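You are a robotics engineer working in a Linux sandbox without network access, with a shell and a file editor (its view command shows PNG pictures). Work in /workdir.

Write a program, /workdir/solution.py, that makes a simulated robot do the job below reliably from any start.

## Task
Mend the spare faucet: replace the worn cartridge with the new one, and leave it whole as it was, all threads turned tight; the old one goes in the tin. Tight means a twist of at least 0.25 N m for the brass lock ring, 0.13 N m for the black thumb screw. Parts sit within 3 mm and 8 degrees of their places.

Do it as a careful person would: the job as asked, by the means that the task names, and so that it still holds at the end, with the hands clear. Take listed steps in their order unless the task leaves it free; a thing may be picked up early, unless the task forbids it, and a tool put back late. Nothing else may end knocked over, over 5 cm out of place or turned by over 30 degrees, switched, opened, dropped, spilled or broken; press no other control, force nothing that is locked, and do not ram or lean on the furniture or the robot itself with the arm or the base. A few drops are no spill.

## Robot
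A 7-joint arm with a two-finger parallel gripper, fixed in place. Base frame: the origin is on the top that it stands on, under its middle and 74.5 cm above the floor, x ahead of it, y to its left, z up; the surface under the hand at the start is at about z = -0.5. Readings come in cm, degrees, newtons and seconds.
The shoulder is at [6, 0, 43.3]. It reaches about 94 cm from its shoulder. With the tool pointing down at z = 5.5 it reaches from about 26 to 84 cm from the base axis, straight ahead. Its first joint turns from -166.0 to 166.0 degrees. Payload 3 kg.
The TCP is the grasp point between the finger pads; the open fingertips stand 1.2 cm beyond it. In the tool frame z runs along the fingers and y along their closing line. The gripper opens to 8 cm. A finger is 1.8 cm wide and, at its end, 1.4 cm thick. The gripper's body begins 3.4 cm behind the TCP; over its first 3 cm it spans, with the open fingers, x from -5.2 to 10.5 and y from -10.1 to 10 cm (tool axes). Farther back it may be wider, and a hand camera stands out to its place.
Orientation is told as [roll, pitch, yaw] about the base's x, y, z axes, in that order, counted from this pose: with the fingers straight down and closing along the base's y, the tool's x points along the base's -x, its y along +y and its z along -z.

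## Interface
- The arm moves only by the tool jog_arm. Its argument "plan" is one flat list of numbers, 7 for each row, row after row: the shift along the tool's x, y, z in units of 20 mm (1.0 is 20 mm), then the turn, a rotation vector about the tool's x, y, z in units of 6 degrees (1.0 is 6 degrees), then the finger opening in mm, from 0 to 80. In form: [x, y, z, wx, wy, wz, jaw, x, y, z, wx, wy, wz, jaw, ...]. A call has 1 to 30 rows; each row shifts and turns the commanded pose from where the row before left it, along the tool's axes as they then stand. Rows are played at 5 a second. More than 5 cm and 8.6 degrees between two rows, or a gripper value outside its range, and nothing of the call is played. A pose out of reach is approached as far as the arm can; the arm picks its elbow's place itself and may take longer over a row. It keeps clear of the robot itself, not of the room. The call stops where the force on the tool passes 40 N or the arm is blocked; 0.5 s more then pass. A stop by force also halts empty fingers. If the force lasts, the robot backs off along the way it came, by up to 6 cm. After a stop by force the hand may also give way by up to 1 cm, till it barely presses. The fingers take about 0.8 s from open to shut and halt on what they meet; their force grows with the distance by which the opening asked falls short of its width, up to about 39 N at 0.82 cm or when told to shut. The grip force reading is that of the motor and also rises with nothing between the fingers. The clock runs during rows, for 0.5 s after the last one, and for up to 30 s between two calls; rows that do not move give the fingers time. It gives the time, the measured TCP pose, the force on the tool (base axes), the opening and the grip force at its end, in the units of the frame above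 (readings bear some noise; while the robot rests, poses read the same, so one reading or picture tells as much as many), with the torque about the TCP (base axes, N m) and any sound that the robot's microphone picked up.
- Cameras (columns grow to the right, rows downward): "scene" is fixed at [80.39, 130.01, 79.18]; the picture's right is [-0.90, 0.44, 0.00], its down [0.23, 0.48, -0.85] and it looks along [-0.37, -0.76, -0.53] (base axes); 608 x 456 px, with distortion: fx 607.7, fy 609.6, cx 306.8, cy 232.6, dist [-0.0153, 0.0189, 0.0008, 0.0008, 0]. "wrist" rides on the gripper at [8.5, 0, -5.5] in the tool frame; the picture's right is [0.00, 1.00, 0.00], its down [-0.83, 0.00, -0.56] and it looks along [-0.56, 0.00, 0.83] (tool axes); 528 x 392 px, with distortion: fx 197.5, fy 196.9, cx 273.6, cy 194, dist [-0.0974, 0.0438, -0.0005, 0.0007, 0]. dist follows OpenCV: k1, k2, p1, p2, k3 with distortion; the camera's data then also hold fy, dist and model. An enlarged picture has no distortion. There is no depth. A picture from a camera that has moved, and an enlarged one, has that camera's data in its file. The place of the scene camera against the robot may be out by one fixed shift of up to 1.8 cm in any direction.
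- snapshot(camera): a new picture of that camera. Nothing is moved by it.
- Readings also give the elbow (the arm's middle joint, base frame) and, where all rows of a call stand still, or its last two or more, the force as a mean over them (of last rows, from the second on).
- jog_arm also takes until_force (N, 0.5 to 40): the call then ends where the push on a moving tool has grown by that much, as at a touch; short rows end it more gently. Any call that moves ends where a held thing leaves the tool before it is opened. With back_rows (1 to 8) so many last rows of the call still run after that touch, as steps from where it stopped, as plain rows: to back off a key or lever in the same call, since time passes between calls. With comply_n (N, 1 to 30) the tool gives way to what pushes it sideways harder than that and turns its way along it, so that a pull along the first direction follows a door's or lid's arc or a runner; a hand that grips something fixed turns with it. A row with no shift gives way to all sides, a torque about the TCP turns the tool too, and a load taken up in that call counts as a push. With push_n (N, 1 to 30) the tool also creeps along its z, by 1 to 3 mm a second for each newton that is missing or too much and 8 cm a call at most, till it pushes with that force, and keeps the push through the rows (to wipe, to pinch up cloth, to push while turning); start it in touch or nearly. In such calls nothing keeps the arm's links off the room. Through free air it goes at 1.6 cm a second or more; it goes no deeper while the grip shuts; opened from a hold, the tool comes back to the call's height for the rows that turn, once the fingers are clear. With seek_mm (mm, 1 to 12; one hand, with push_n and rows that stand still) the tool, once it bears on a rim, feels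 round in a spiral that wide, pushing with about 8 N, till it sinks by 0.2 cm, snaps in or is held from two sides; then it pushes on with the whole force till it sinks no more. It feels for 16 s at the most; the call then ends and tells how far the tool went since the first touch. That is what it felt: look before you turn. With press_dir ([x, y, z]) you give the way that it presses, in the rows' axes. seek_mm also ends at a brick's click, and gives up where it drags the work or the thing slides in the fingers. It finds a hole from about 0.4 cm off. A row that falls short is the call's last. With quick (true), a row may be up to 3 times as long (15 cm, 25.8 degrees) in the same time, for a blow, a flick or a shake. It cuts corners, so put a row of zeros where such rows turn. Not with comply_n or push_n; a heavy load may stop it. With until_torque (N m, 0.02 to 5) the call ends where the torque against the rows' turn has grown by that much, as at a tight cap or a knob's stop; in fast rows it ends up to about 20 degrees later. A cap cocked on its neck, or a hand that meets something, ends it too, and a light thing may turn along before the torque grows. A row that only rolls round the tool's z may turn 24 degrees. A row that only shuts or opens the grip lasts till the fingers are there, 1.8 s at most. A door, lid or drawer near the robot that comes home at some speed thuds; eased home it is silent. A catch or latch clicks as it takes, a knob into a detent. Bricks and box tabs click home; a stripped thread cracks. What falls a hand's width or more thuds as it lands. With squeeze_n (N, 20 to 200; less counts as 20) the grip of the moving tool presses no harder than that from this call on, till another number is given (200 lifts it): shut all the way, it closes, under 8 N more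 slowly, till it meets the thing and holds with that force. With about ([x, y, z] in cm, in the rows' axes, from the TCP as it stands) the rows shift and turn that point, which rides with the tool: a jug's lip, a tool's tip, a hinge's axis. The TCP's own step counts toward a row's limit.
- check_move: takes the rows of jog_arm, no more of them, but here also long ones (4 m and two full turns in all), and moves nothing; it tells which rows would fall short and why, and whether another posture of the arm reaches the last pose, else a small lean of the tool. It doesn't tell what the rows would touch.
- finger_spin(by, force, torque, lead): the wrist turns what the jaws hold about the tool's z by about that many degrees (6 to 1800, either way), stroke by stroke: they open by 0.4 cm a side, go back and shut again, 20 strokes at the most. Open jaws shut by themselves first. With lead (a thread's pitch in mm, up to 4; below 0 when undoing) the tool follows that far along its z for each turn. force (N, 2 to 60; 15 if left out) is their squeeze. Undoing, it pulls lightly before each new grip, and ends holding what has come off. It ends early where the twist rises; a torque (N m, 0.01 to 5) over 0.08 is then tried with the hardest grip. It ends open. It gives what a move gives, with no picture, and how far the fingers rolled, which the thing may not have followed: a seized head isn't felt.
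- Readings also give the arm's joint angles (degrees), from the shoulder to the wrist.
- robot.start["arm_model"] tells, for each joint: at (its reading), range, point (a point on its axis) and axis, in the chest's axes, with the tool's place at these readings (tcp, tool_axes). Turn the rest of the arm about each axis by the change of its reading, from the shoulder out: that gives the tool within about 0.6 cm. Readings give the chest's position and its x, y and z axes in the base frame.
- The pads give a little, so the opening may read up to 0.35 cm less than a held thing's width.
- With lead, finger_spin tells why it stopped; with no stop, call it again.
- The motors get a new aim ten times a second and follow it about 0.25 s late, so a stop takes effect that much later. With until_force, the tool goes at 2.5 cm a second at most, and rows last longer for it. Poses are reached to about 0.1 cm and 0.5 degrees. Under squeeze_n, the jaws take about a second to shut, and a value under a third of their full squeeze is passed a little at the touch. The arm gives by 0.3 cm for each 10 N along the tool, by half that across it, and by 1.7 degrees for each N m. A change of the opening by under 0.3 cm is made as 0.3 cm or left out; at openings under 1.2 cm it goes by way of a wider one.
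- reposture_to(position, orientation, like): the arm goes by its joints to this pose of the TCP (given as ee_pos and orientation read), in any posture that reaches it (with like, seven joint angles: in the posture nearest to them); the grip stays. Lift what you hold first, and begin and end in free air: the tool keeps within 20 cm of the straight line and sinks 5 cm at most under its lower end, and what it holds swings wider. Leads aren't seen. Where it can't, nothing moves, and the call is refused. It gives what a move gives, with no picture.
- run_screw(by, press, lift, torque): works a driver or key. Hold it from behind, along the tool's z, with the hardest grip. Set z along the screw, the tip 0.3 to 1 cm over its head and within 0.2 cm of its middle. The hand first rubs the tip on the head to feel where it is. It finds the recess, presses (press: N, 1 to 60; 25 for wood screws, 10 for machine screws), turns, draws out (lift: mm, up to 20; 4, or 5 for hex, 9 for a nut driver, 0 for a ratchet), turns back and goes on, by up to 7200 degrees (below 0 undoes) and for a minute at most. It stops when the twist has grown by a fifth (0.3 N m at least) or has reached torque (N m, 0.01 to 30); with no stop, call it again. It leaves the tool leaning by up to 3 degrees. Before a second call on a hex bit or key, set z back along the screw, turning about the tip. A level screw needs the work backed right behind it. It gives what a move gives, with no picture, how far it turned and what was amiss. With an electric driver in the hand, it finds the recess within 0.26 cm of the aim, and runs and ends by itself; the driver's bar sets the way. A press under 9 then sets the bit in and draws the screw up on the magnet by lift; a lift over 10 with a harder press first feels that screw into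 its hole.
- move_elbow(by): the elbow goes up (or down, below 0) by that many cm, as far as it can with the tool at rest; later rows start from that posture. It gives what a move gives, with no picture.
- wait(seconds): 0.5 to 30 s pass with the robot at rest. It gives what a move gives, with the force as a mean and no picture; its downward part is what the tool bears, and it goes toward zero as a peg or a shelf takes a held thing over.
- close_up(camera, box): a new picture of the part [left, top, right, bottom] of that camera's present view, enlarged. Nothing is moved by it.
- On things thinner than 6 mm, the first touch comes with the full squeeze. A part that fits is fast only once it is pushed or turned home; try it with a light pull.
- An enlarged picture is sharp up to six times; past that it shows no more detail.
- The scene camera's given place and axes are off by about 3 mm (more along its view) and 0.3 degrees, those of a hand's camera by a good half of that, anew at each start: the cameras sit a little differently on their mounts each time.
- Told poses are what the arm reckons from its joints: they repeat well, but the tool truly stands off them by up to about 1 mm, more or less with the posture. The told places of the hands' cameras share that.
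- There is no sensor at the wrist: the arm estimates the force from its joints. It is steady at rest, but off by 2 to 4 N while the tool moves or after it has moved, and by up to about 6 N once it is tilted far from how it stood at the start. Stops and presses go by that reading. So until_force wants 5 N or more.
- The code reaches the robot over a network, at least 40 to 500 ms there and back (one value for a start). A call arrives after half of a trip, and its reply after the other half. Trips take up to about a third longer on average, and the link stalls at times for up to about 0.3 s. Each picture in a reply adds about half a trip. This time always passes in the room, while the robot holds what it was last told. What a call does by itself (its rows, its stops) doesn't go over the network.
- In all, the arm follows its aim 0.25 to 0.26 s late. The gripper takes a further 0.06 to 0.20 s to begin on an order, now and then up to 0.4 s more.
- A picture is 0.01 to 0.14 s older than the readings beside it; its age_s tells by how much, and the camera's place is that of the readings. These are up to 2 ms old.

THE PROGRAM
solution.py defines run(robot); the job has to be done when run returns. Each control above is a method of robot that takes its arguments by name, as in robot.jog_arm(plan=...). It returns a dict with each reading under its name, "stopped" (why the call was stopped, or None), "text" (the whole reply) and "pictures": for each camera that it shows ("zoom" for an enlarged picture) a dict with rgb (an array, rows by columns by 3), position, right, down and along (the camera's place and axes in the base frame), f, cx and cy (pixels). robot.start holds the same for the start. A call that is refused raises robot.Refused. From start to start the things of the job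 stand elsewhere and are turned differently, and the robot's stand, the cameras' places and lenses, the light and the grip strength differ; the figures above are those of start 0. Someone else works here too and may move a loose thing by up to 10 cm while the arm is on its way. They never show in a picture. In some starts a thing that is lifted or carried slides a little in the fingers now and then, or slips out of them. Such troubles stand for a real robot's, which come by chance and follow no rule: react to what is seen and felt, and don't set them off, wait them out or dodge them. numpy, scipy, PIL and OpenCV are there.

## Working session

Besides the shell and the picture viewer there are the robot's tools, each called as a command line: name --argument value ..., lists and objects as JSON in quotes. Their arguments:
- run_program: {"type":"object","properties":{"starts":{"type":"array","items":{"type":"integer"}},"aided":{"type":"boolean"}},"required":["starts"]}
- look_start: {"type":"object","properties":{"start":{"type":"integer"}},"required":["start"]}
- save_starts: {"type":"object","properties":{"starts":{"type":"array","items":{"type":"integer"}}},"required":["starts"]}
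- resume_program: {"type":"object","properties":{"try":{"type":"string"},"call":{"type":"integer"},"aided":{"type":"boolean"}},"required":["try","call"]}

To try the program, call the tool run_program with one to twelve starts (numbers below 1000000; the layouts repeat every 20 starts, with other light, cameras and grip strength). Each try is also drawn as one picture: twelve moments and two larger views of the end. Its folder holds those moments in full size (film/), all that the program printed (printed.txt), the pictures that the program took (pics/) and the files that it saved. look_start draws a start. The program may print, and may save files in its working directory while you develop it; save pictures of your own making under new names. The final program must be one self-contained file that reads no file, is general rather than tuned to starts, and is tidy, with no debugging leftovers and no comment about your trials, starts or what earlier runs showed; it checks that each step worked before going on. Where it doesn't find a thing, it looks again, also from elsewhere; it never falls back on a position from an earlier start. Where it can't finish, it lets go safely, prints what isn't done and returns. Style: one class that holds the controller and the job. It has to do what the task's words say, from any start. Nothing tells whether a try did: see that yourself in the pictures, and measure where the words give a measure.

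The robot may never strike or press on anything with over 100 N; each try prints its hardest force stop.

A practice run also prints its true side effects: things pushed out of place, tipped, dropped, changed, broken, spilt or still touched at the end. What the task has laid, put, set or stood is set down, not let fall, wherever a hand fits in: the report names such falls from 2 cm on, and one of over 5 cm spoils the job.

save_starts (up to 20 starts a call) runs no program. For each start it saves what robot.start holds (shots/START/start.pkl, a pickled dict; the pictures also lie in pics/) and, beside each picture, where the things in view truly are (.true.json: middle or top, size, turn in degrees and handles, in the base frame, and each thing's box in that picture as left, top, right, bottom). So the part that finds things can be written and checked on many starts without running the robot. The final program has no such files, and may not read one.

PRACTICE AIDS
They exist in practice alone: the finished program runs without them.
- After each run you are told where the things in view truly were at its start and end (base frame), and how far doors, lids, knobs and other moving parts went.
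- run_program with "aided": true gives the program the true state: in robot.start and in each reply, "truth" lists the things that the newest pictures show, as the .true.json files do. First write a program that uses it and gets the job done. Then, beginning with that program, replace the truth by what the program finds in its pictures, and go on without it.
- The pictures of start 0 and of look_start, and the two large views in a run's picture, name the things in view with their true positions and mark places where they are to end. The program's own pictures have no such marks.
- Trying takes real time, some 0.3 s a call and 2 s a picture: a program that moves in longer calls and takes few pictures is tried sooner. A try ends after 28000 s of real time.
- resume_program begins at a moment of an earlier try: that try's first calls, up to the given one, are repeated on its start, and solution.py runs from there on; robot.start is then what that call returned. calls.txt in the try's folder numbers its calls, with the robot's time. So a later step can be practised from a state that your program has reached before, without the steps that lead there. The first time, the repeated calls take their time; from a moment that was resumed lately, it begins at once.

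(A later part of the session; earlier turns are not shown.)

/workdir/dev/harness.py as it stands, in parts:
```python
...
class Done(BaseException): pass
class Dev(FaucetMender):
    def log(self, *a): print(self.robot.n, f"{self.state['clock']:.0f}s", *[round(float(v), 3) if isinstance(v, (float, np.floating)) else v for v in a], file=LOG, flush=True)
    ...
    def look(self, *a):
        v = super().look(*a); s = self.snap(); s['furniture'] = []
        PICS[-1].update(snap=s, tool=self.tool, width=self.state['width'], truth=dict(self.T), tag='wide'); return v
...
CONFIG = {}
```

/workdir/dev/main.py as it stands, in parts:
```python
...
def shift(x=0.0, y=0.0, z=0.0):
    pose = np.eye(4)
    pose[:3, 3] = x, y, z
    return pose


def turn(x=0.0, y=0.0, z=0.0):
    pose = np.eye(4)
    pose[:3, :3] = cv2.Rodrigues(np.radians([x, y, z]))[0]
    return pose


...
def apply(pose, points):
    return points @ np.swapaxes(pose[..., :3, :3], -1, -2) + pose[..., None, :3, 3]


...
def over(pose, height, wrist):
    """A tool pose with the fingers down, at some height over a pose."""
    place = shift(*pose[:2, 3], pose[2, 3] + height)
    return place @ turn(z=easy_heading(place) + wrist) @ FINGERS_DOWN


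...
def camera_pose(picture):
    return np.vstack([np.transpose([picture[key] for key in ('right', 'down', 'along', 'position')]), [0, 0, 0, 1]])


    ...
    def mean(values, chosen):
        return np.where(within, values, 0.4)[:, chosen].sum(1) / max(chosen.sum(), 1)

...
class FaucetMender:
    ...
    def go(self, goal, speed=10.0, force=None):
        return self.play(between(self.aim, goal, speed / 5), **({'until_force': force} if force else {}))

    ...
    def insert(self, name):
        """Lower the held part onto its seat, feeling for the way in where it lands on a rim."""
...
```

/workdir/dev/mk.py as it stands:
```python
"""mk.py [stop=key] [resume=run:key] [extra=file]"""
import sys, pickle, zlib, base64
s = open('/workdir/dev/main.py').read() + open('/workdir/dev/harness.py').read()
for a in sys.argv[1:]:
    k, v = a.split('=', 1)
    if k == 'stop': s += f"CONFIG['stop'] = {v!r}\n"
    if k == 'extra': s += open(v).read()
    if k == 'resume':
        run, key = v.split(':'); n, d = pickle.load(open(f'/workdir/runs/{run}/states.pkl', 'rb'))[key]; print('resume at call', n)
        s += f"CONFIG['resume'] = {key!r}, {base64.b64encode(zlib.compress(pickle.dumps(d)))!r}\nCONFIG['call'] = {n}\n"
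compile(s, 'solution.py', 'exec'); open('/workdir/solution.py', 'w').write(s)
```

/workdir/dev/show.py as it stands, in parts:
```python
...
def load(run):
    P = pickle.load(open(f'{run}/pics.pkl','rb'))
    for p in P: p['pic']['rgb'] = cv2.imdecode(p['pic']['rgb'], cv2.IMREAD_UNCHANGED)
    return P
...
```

View /workdir/m1.png

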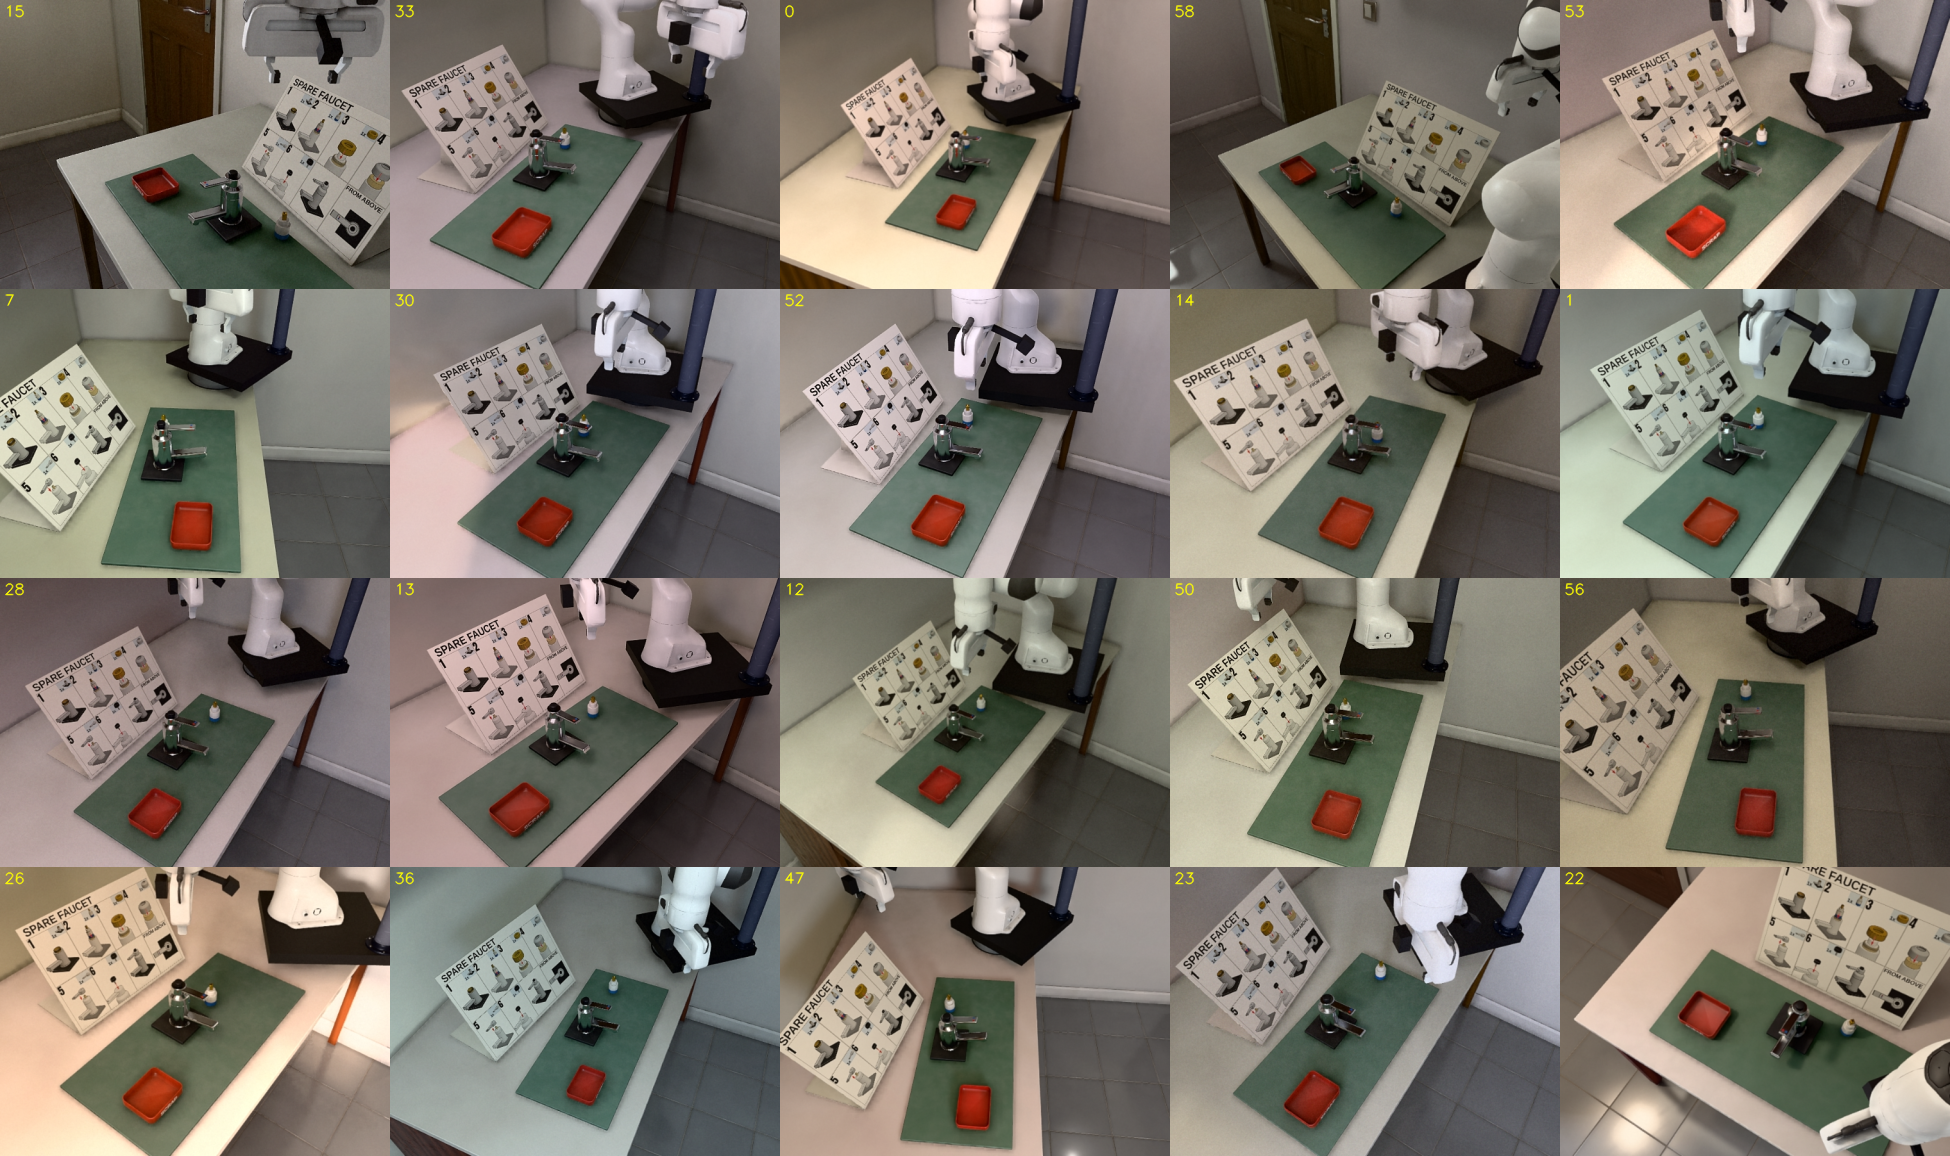

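View /workdir/m2.png

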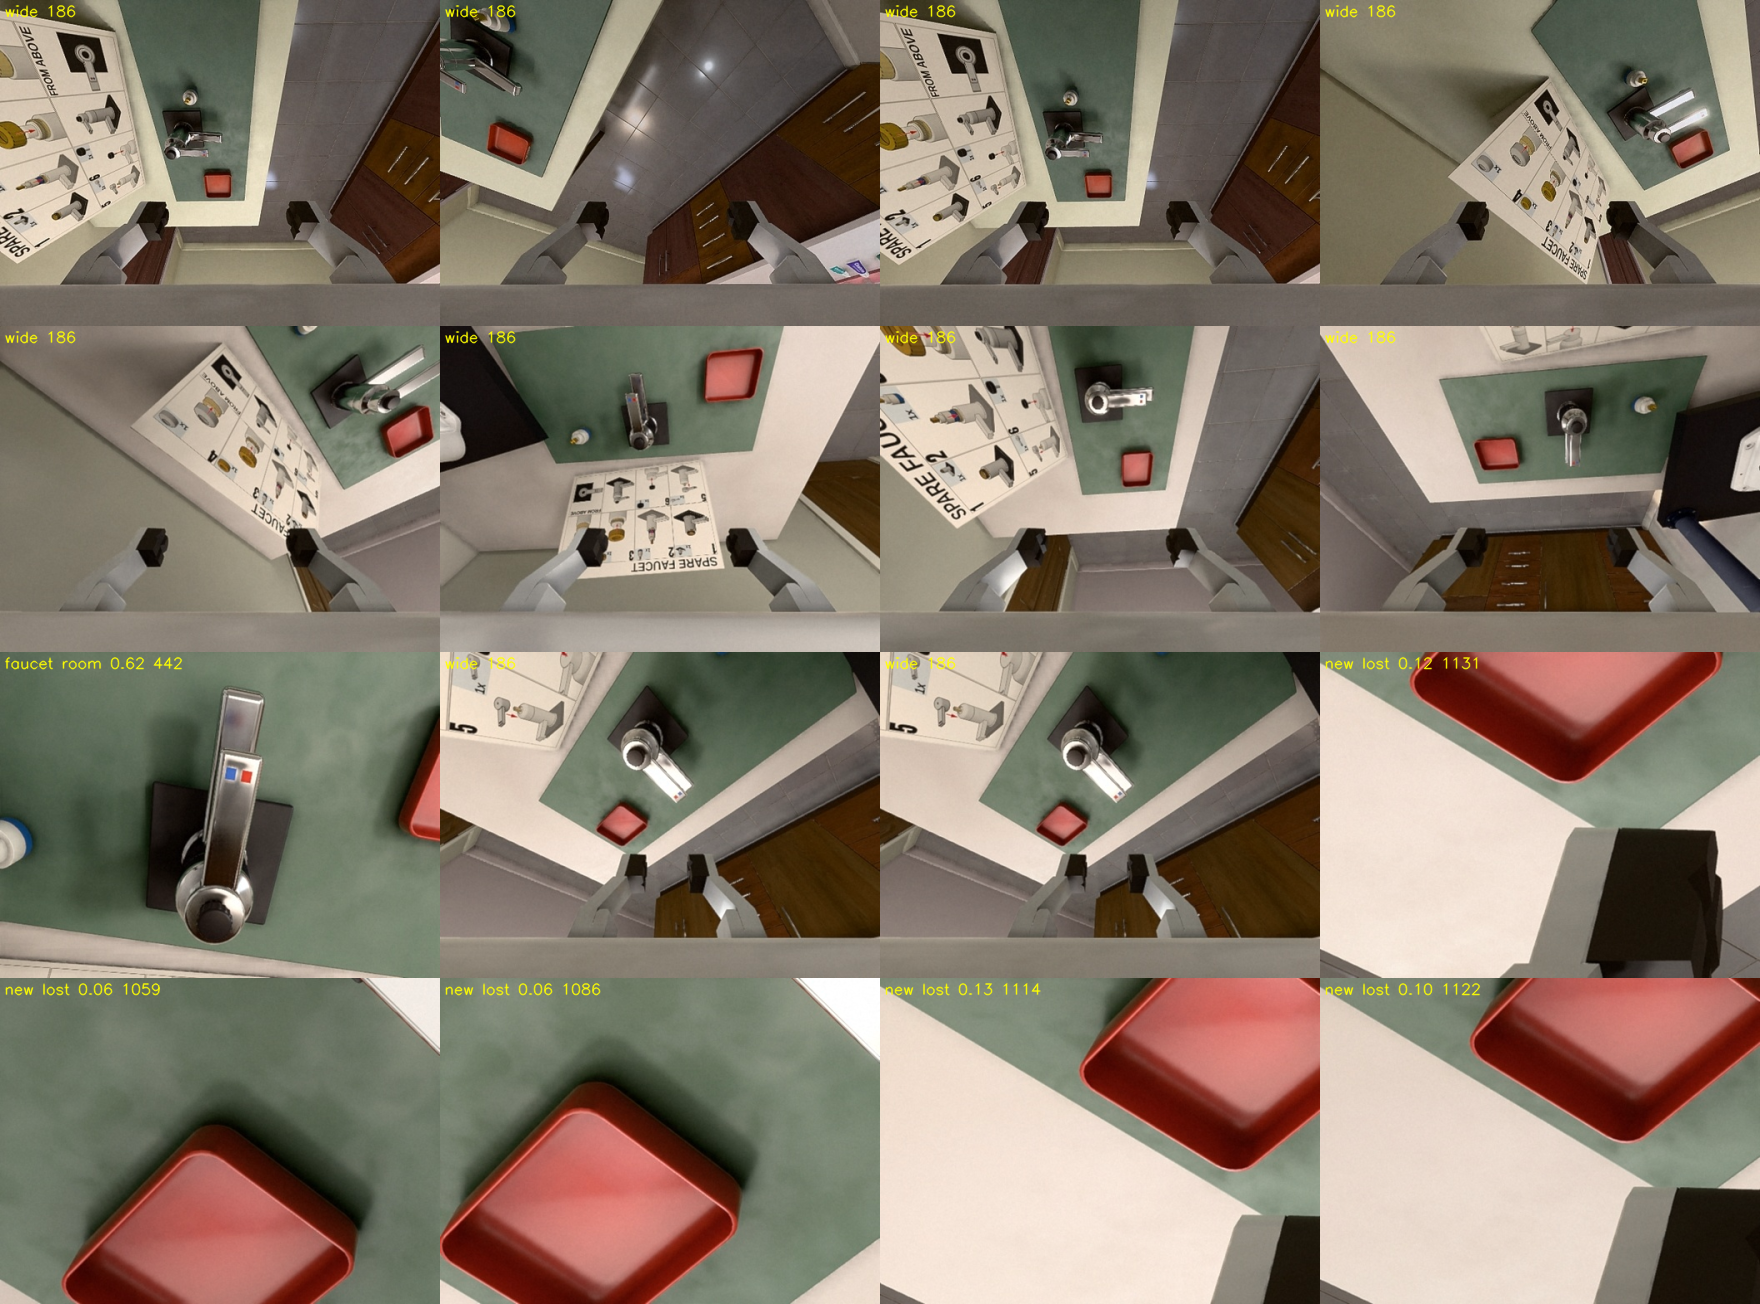

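```bash
cd /workdir && python3 - <<'E'
import pickle, numpy as np, cv2, sys, json, glob
sys.path.insert(0,'dev')
from show import *
np.set_printoptions(precision=2)
t=lambda rgb:(lambda h:h/h.mean())(np.float32(rgb[-15:]).mean((0,1)))
for s in (14,32):
    S=pickle.load(open(f'shots/{s}/start.pkl','rb')); print(s,'start',t(S['pictures']['wrist']['rgb']))
    print([t(p['pic']['rgb']) for p in load(f'runs/025_start{s}') if p['tag']=='wide'][:7])
for s in (14,3,6,11,16):
    S=pickle.load(open(f'shots/{s}/start.pkl','rb')); print(s,'start',t(S['pictures']['wrist']['rgb']),*[(p['tag'],t(p['pic']['rgb']).round(2).tolist()[0:3]) for p in load(f'runs/020_start{s}') if p['camera']=='wrist' and p['tag'] in('over','over2','gripped dome')])
E
cat > dev/x1.py <<'EOF'
def explore(j):
    j.go(over(shift(36, 34), 33, -135)); j.look()
    base = j.aim
    for yaw in (0, 45):
        j.go(base @ turn(z=yaw) @ turn(y=-65)); j.look(); j.log(j.state['joint angles'], j.state['elbow'])
    j.go(shift(-8, 9) @ base @ turn(z=45) @ turn(y=-65)); j.look()
    j.go(shift(-8, 9) @ base @ turn(z=80) @ turn(y=-55)); j.look()
    raise Done()
CONFIG['survey'] = explore
EOF
python3 dev/mk.py extra=dev/x1.py
```

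```text
14 start [1.08 1.06 0.86]
[array([1.08, 1.  , 0.92], dtype=float32), array([1.08, 1.  , 0.92], dtype=float32), array([1.08, 1.  , 0.92], dtype=float32), array([1.08, 1.  , 0.92], dtype=float32), array([1.08, 1.  , 0.92], dtype=float32), array([1.08, 1.  , 0.92], dtype=float32), array([1.08, 1.  , 0.92], dtype=float32)]
32 start [1.1  1.01 0.89]
[array([1.07, 1.  , 0.93], dtype=float32), array([1.05, 1.  , 0.95], dtype=float32), array([1.07, 1.01, 0.92], dtype=float32), array([1.1 , 1.01, 0.9 ], dtype=float32), array([1.05, 1.  , 0.95], dtype=float32), array([1.08, 1.01, 0.91], dtype=float32), array([1.07, 1.01, 0.91], dtype=float32)]
14 start [1.08 1.06 0.86] ('over', [1.0700000524520874, 1.0499999523162842, 0.8700000047683716]) ('over', [1.059999942779541, 1.0499999523162842, 0.8899999856948853]) ('gripped dome', [1.090000033378601, 1.0099999904632568, 0.8999999761581421]) ('over2', [1.0700000524520874, 1.0700000524520874, 0.8700000047683716]) ('gripped dome', [1.1200000047683716, 1.0299999713897705, 0.8500000238418579])
3 start [1.05 1.   0.94] ('over', [1.0499999523162842, 1.0, 0.949999988079071]) ('over', [1.0499999523162842, 1.0, 0.949999988079071]) ('gripped dome', [1.1200000047683716, 1.0399999618530273, 0.8399999737739563]) ('over2', [1.0499999523162842, 1.0099999904632568, 0.9399999976158142]) ('gripped dome', [1.1100000143051147, 1.0499999523162842, 0.8299999833106995])
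6 start [0.98 0.95 1.07] ('over', [1.0, 1.0, 1.0]) ('over', [1.0, 0.9900000095367432, 1.0099999904632568]) ('gripped dome', [0.9800000190734863, 0.949999988079071, 1.0700000524520874]) ('over2', [0.9800000190734863, 0.9599999785423279, 1.059999942779541]) ('gripped dome', [0.949999988079071, 0.9599999785423279, 1.100000023841858])
11 start [1.12 0.97 0.91] ('over', [1.090000033378601, 0.9700000286102295, 0.9399999976158142]) ('over', [1.0800000429153442, 0.9700000286102295, 0.9399999976158142]) ('gripped dome', [1.159999966621399, 1.0199999809265137, 0.8199999928474426]) ('over2', [1.1100000143051147, 0.9800000190734863, 0.9100000262260437]) ('gripped dome', [1.1100000143051147, 1.0399999618530273, 0.8600000143051147])
16 start [0.94 0.97 1.09] ('over', [0.9200000166893005, 0.9700000286102295, 1.100000023841858]) ('over', [0.949999988079071, 0.9900000095367432, 1.059999942779541]) ('gripped dome', [1.0199999809265137, 1.0, 0.9800000190734863]) ('over2', [0.9399999976158142, 0.9800000190734863, 1.0800000429153442])
```

run_program --starts '[20]' --aided true

```text
start 20: the program ran to its end; ended at 7 s after 3 calls; force stops 0; side effects: none; picture: runs/026_start20/film.png
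truly, at the start (base frame, cm): new cartridge middle [30.3, 18.6, 4.0], turned -57.0 degrees; tap lever middle [36.9, 33.5, 13.9], turned -138.0 degrees; chrome dome middle [39.1, 31.0, 10.9], turned -138.0 degrees; black thumb screw middle [39.1, 31.0, 14.4], turned -138.0 degrees; scrap top [48.4, 51.6, 0.9], turned -138.0 degrees; tap leaflet middle [51.2, 8.4, 13.4], turned -136.0 degrees; spare faucet middle [37.0, 33.4, 5.5], turned -138.0 degrees
truly, at the end (base frame, cm): new cartridge middle [30.3, 18.6, 4.0], turned -57.0 degrees; tap lever middle [36.9, 33.5, 13.9], turned -138.0 degrees; chrome dome middle [39.1, 31.0, 10.9], turned -138.0 degrees; black thumb screw middle [39.1, 31.0, 14.4], turned -138.0 degrees; scrap top [48.4, 51.6, 0.9], turned -138.0 degrees; spare faucet middle [37.0, 33.4, 5.5], turned -138.0 degrees; tap parts board middle [35.6, 35.0, 0.0], turned -138.0 degrees; tap leaflet middle [51.2, 8.4, 13.4], turned -136.0 degrees; tin middle [48.4, 51.6, 1.8], turned -138.0 degrees
```

```bash
cd /workdir && r=$(ls -d runs/* | tail -1); cat $r/log.txt | cut -c1-200; python3 dev/show.py $r "range(len(P))" 3 620
```

```text
0 0s ==== survey
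3 7s CRASH Traceback (most recent call last):
  File "solution.py", line 1166, in run
    try: j.mend()
         ~~~~~~^^
  File "solution.py", line 1051, in mend
    while steps and not (setback := self.attempt(*steps[0][1:])):
                                    ~~~~~~~~~~~~^^^^^^^^^^^^^^^
  File "solution.py", line 1147, in attempt
    if key in CONFIG: CONFIG[key](self)
                      ~~~~~~~~~~~^^^^^^
  File "solution.py", line 1176, in explore
    j.go(base @ turn(z=yaw) @ turn(y=-65)); j.look(); j.log(j.state['joint angles'], j.state['elbow'])
    ~~~~^^^^^^^^^^^^^^^^^^^^^^^^^^^^^^^^^^
  File "solution.py", line 519, in go
    return self.play(between(self.aim, goal, speed / 5), **({'until_force': force} if force else {}))
           ~~~~~~~~~^^^^^^^^^^^^^^^^^^^^^^^^^^^^^^^^^^^^^^^^^^^^^^^^^^^^^^^^^^^^^^^^^^^^^^^^^^^^^^^^^
  File "solution.py", line 515, in play
    raise RuntimeError(reason)
RuntimeError: out of reach
```

View /workdir/m1.png

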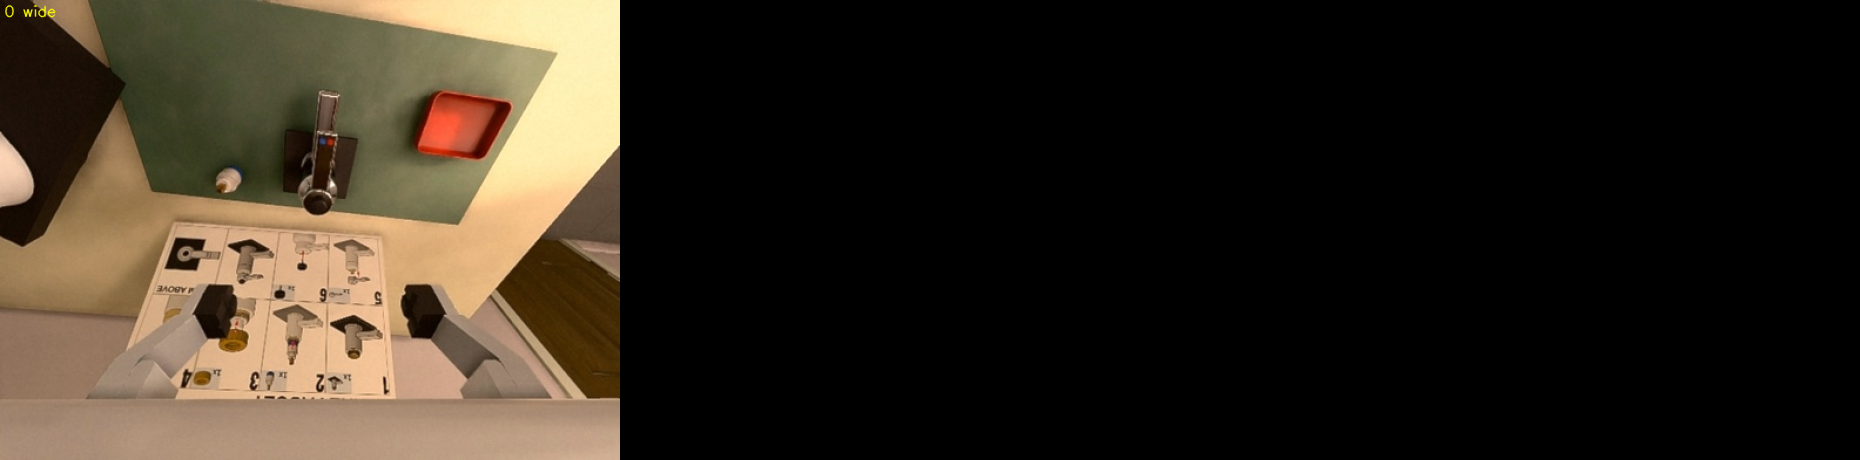

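```bash
cd /workdir && cat > dev/x1.py <<'EOF'
def explore(j):
    j.go(over(shift(36, 44), 33, -45))
    base = j.aim
    for yaw in (0, 30, 60):
        try: j.go(base @ turn(z=yaw) @ turn(y=-70))
        except RuntimeError as e: j.log(e)
        j.look(); j.log(j.state['joint angles'], j.state['elbow'])
    raise Done()
CONFIG['survey'] = explore
EOF
python3 dev/mk.py extra=dev/x1.py
```

```text
(no output)
```

run_program --starts '[20]' --aided true

```text
start 20: the program ran to its end; ended at 13 s after 7 calls; force stops 0; side effects: none; picture: runs/027_start20/film.png
truly, at the start (base frame, cm): new cartridge middle [30.3, 18.6, 4.0], turned -57.0 degrees; tap lever middle [36.9, 33.5, 13.9], turned -138.0 degrees; chrome dome middle [39.1, 31.0, 10.9], turned -138.0 degrees; black thumb screw middle [39.1, 31.0, 14.4], turned -138.0 degrees; scrap top [48.4, 51.6, 0.9], turned -138.0 degrees; tap leaflet middle [51.2, 8.4, 13.4], turned -136.0 degrees; spare faucet middle [37.0, 33.4, 5.5], turned -138.0 degrees
truly, at the end (base frame, cm): tap lever middle [36.9, 33.5, 13.9], turned -138.0 degrees; chrome dome middle [39.1, 31.0, 10.9], turned -138.0 degrees; black thumb screw middle [39.1, 31.0, 14.4], turned -138.0 degrees; spare faucet middle [37.0, 33.4, 5.5], turned -138.0 degrees; tap parts board middle [35.6, 35.0, 0.0], turned -138.0 degrees; tin middle [48.4, 51.6, 1.8], turned -138.0 degrees
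```

```bash
cd /workdir && r=$(ls -d runs/* | tail -1); cat $r/log.txt | cut -c1-200; python3 dev/show.py $r "range(len(P))" 3 620
```

```text
0 0s ==== survey
3 10s [-43.1, 79.6, 83.6, 149.4, -163.4, 48.7, 88.1] [34.4, -15.4, 48.11]
5 12s [-29.1, 80.6, 87.2, 153.5, -156.7, 94.3, 102.0] [37.31, -7.99, 48.1]
7 13s [-6.8, 82.4, 89.7, 140.9, -141.5, 131.5, 117.8] [38.09, 4.51, 47.5]
```

View /workdir/m1.png

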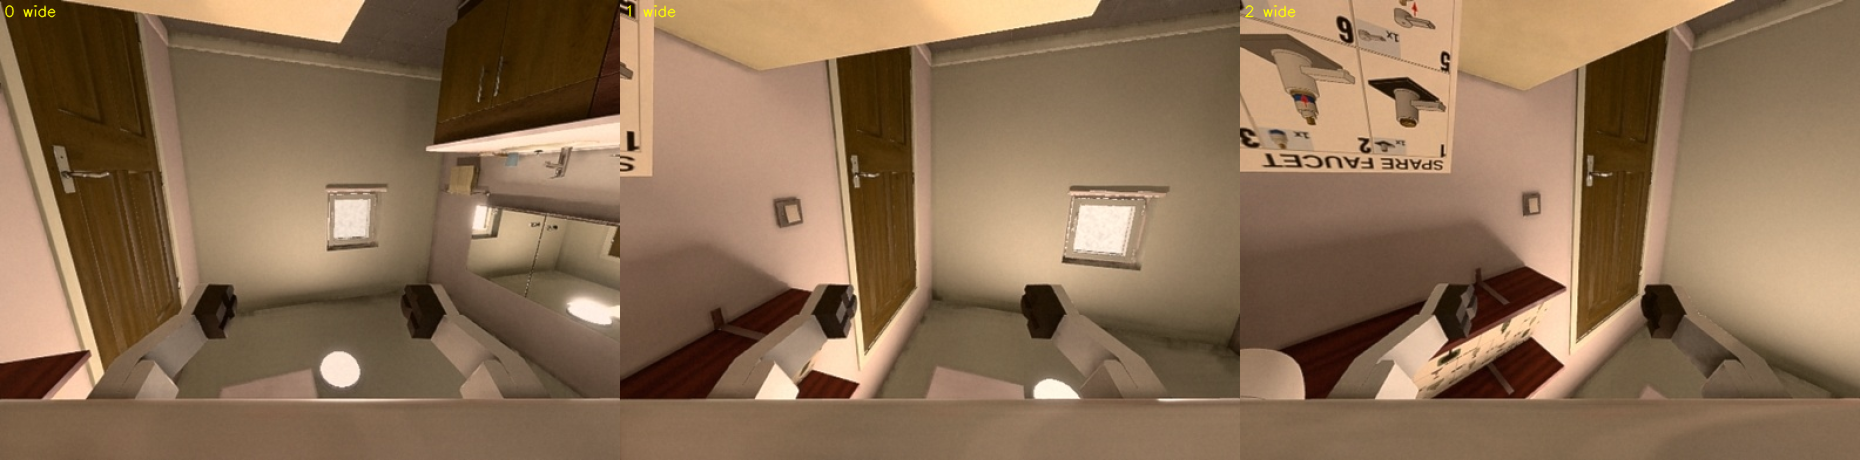

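```bash
cd /workdir && python3 - <<'E'
import sys; sys.path.insert(0,'dev')
from main import *; from show import *
import json,glob
P=load('runs/027_start20'); p=P[2]['pic']; F=shift(39.1,31)@turn(z=132)
C=inv(F)@camera_pose(p)
def ray(u,v): u,v=(u-1240)*528/620,v*528/620; return C[:3,:3]@[(u-p['cx'])/p['f'],(v-p['cy'])/p['f'],1]
def hit(u,v,k,val): r=ray(u,v); return C[:3,3]+r*(val-C[k,3])/r[k]
t=hit(1523,90,2,-0.5); print('table corner',t)
for wall in (t[0],t[0]-2):
    b=hit(1527,266,0,wall); f=hit(1565,287,2,b[2]); print(b,f,hit(1432,357,2,b[2]),'upper',hit(1530,337,0,wall))
for i in range(60):
    S=pickle.load(open(f'shots/{i}/start.pkl','rb'))
    T={t['name']:t for f in glob.glob(f'shots/{i%20}/pics/*.true.json') for t in json.load(open(f))['things']}
    d=T['chrome dome']; F=inv(shift(*d['centre'][:2])@turn(z=T['spare faucet']['yaw']-90))
    q=apply(F,np.array([S['ee_pos'],S['elbow'],[6,0,43.3]])).round()
    if i<20 or q[0,0]<-10: print(i,'tool',q[0],'elbow',q[1],'shoulder',q[2][:2])
E
```

```text
table corner [-52.25928129 -49.7183411   -0.5       ]
[-52.25928129 -49.39617104  64.36297243] [-29.49054717 -48.82227072  64.36297243] [-27.81036657  -7.94537567  64.36297243] upper [-52.25928129 -49.9814403   99.28232607]
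[-54.25928129 -50.78753431  65.43730205] [-30.83795417 -50.19718497  65.43730205] [-29.10961656  -8.14868436  65.43730205] upper [-54.25928129 -51.38957844 101.35750736]
0 tool [13. -3. 36.] elbow [ 1. 39. 75.] shoulder [-1. 45.]
1 tool [15. -5. 37.] elbow [10. 39. 74.] shoulder [ 9. 49.]Traceback (most recent call last):
  File "<stdin>", line 14, in <module>
KeyError: 'spare faucet'
```

```bash
cd /workdir && python3 - <<'E'
import sys; sys.path.insert(0,'dev')
from main import *; from show import *
import json,glob
for i in range(60):
    S=pickle.load(open(f'shots/{i}/start.pkl','rb'))
    T={t['name']:t for f in glob.glob(f'shots/{i%20}/pics/*.true.json') for t in json.load(open(f))['things']}
    d=T['chrome dome']; F=inv(shift(*d['centre'][:2])@turn(z=d['yaw']-90))
    q=apply(F,np.array([S['ee_pos'],S['elbow'],[6,0,43.3]])).round()
    if i<20 or q[0,0]<-10: print(i,'tool',q[0],'elbow',q[1],'shoulder',q[2][:2], 'r',round(np.hypot(S['ee_pos'][0]-6,S['ee_pos'][1])))
    if i==10: print('   blocked: tool, elbow',apply(F,np.array([[12.13,47.88,20.19],[22.99,12.6,68.21]])).round())
E
grep -B3 -A3 "forearm" runs/020_start10/printed.txt | cut -c1-250; tail -5 runs/020_start10/calls.txt; cat runs/021_start10/printed.txt | cut -c1-600
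```

```text
0 tool [13. -3. 36.] elbow [ 1. 39. 75.] shoulder [-1. 45.] r 50
1 tool [15. -5. 37.] elbow [10. 39. 74.] shoulder [ 9. 49.] r 55
2 tool [-14.  31.  40.] elbow [12. 69. 74.] shoulder [ 9. 58.] r 35
3 tool [22. 15. 33.] elbow [ 1. 51. 76.] shoulder [ 1. 50.] r 40
4 tool [19. 19. 41.] elbow [ 3. 62. 76.] shoulder [ 4. 58.] r 41
5 tool [30. 16. 33.] elbow [ 2. 46. 76.] shoulder [ 2. 46.] r 41
6 tool [16. 16. 37.] elbow [ 2. 58. 75.] shoulder [ 4. 50.] r 36
7 tool [11.  7. 38.] elbow [10. 52. 76.] shoulder [10. 51.] r 44
8 tool [23. 23. 33.] elbow [ 1. 58. 76.] shoulder [ 0. 58.] r 42
9 tool [-21.   5.  33.] elbow [-3. 42. 76.] shoulder [ 2. 41.] r 43
10 tool [21.  8. 33.] elbow [ 2. 46. 75.] shoulder [-4. 48.] r 47
   blocked: tool, elbow [[  0.  -0.  20.]
 [-18.  32.  68.]]
11 tool [ 4.  0. 41.] elbow [ 6. 45. 76.] shoulder [ 6. 50.] r 50
12 tool [11. -4. 39.] elbow [ 6. 40. 76.] shoulder [ 5. 45.] r 50
13 tool [ 5.  7. 36.] elbow [ 5. 50. 76.] shoulder [ 4. 46.] r 39
14 tool [12.  1. 32.] elbow [13. 43. 75.] shoulder [13. 52.] r 51
15 tool [-2. 14. 41.] elbow [13. 56. 76.] shoulder [12. 54.] r 43
16 tool [21.  6. 34.] elbow [13. 48. 75.] shoulder [12. 54.] r 49
17 tool [ 9. 12. 34.] elbow [ 8. 54. 76.] shoulder [ 8. 56.] r 43
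18 tool [23. 18. 35.] elbow [ 1. 54. 76.] shoulder [ 2. 52.] r 40
19 tool [14. 22. 40.] elbow [ 6. 67. 75.] shoulder [ 7. 59.] r 37
20 tool [-29.  14.  33.] elbow [-2. 44. 76.] shoulder [-1. 45.] r 43
24 tool [-15.  26.  33.] elbow [ 6. 61. 76.] shoulder [ 4. 58.] r 37
25 tool [-15.  10.  35.] elbow [-0. 50. 76.] shoulder [ 2. 46.] r 40
32 tool [-25.  13.  39.] elbow [ 4. 48. 76.] shoulder [ 5. 45.] r 44
42 tool [-22.  26.  31.] elbow [ 5. 56. 76.] shoulder [ 9. 58.] r 45
43 tool [-29.  12.  35.] elbow [-2. 45. 76.] shoulder [ 1. 50.] r 48
47 tool [-23.  24.  36.] elbow [ 9. 53. 76.] shoulder [10. 51.] r 43
48 tool [-22.  22.  32.] elbow [-0. 56. 76.] shoulder [ 0. 58.] r 43
49 tool [-26.  13.  34.] elbow [ 4. 42. 76.] shoulder [ 2. 41.] r 40
50 tool [-25.  15.  32.] elbow [-3. 49. 76.] shoulder [-4. 48.] r 40
51 tool [-20.  17.  33.] elbow [ 5. 50. 76.] shoulder [ 6. 50.] r 43
54 tool [-12.  12.  41.] elbow [12. 50. 76.] shoulder [13. 52.] r 47
55 tool [-11.  16.  37.] elbow [11. 53. 76.] shoulder [12. 54.] r 44
58 tool [-21.  35.  41.] elbow [ 1. 77. 64.] shoulder [ 2. 52.] r 29
59 tool [-17.  24.  31.] elbow [ 6. 57. 76.] shoulder [ 7. 59.] r 43
39 !! STOP stopped in row 3: the arm was blocked (forearm on something outside); the commanded pose is now the measured one []
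39 TROUBLE stopped on the way


19 36.3 s close_up
20 36.9 s check_move
21 39.1 s jog_arm
22 39.5 s snapshot
23 40.1 s snapshot
start 0 [-9.59, 43.98, 33.36] -155 [60.8, -8.8, 48.8, 141.1, 9.4, 45.1, 102.6] [0.89, 3.51, 75.4] None
(30, 0) 4 [12.34, 47.68, 30.01] 0 [55.0, 0.2, 27.4, 139.9, 0.3, 40.0, -45.6] [7.19, 8.3, 74.91] None
(30, -60) 6 [12.24, 47.67, 29.98] -60 [54.5, 0.1, 28.0, 140.1, 0.0, 39.6, 15.2] [7.09, 8.2, 74.9] None
(30, 0) 9 [12.23, 47.67, 29.93] 0 [53.8, 0.2, 28.7, 140.0, 0.2, 39.8, -45.4] [7.21, 8.31, 74.91] None
(30, 60) 11 [12.26, 47.67, 29.96] 60 [53.1, 0.2, 29.4, 140.0, 0.0, 39.8, -105.2] [7.09, 8.32, 74.9] None
(30, 0) 14 [12.22, 47.66, 29.94] 0 [52.7, 0.2, 29.8, 140.1, -0.1, 39.7, -44.8] [7.09, 8.32, 74.9] None
(20, 0) 16 [12.22, 47.72, 19.97] 0 [58.2, 15.2, 22.5, 140.8, -13.4, 25.6, -35.5] [11.49, 15.01, 71.8] None
(20, -60) 18 [12.23, 47.69, 19.94] -60 [67.7, 14.3, 13.7, 141.2, -7.9, 24.9, 20.7] [10.1, 15.21, 71.89] None
(20, 60) 22 [12.21, 47.72, 19.98] 60 [47.2, 16.9, 32.7, 140.5, -20.7, 26.6, -90.1] [13.5, 14.6, 71.5] None
(20, -90) 27 [12.23, 47.7, 19.95] -90 [71.6, 14.1, 10.1, 141.2, -6.0, 24.8, 49.4] [9.5, 15.21, 71.99] None
(20, 90) 33 [12.2, 47.69, 19.97] 90 [41.8, 18.1, 37.7, 140.2, -24.7, 27.3, -117.6] [14.61, 14.4, 71.3] None
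(20, 0) 36 [12.32, 47.68, 20.0] 0 [56.9, 15.3, 23.7, 140.9, -14.0, 25.7, -35.1] [11.8, 14.88, 71.78] None
elbow 37 [12.31, 47.68, 20.0] 0 [56.9, 15.3, 23.7, 140.8, -14.1, 25.7, -35.3] [11.8, 14.88, 71.78] None
still 40 [12.31, 47.68, 20.0] 0 [56.9, 15.3, 23.7, 140.8, -14.1, 25.7, -35.3] [11.8, 14.88, 71.78] None
still 43 [12.31, 47.68, 20.0] 0 [56.9, 15.3, 23.7, 140.8, -14.1, 25.7, -35.3] [11.8, 14.88, 71.78] None
still 46 [12.31, 47.68, 20.0] 0 [56.9, 15.3, 23.7, 140.8, -14.1, 25.7, -35.3] [11.8, 14.88, 71.78] None
(20, 110) 50 [12.18, 47.65, 19.99] 110 [37.2, 19.4, 41.9, 139.9, -27.7, 28.3, -135.8] [15.6, 14.21, 71.1] None
(20, 0) 53 [12.22, 47.7, 19.99] 0 [58.4, 15.2, 22.3, 140.8, -12.7, 25.8, -36.1] [11.51, 14.98, 71.81] None
(20, -110) 57 [12.27, 47.68, 19.97] -110 [75.7, 14.0, 6.3, 141.1, -3.3, 24.9, 67.3] [8.99, 15.3, 72.01] None
(20, 0) 61 [12.23, 47.67, 19.99] 0 [57.6, 15.2, 23.1, 140.9, -13.2, 25.6, -35.9] [11.6, 14.91, 71.78] None
[[-164.0, 164.0], [-99.0, 99.0], [-164.0, 164.0], [6.0, 174.0], [-164.0, 164.0], [-33.0, 179.0], [-209.0, 119.0]]
```

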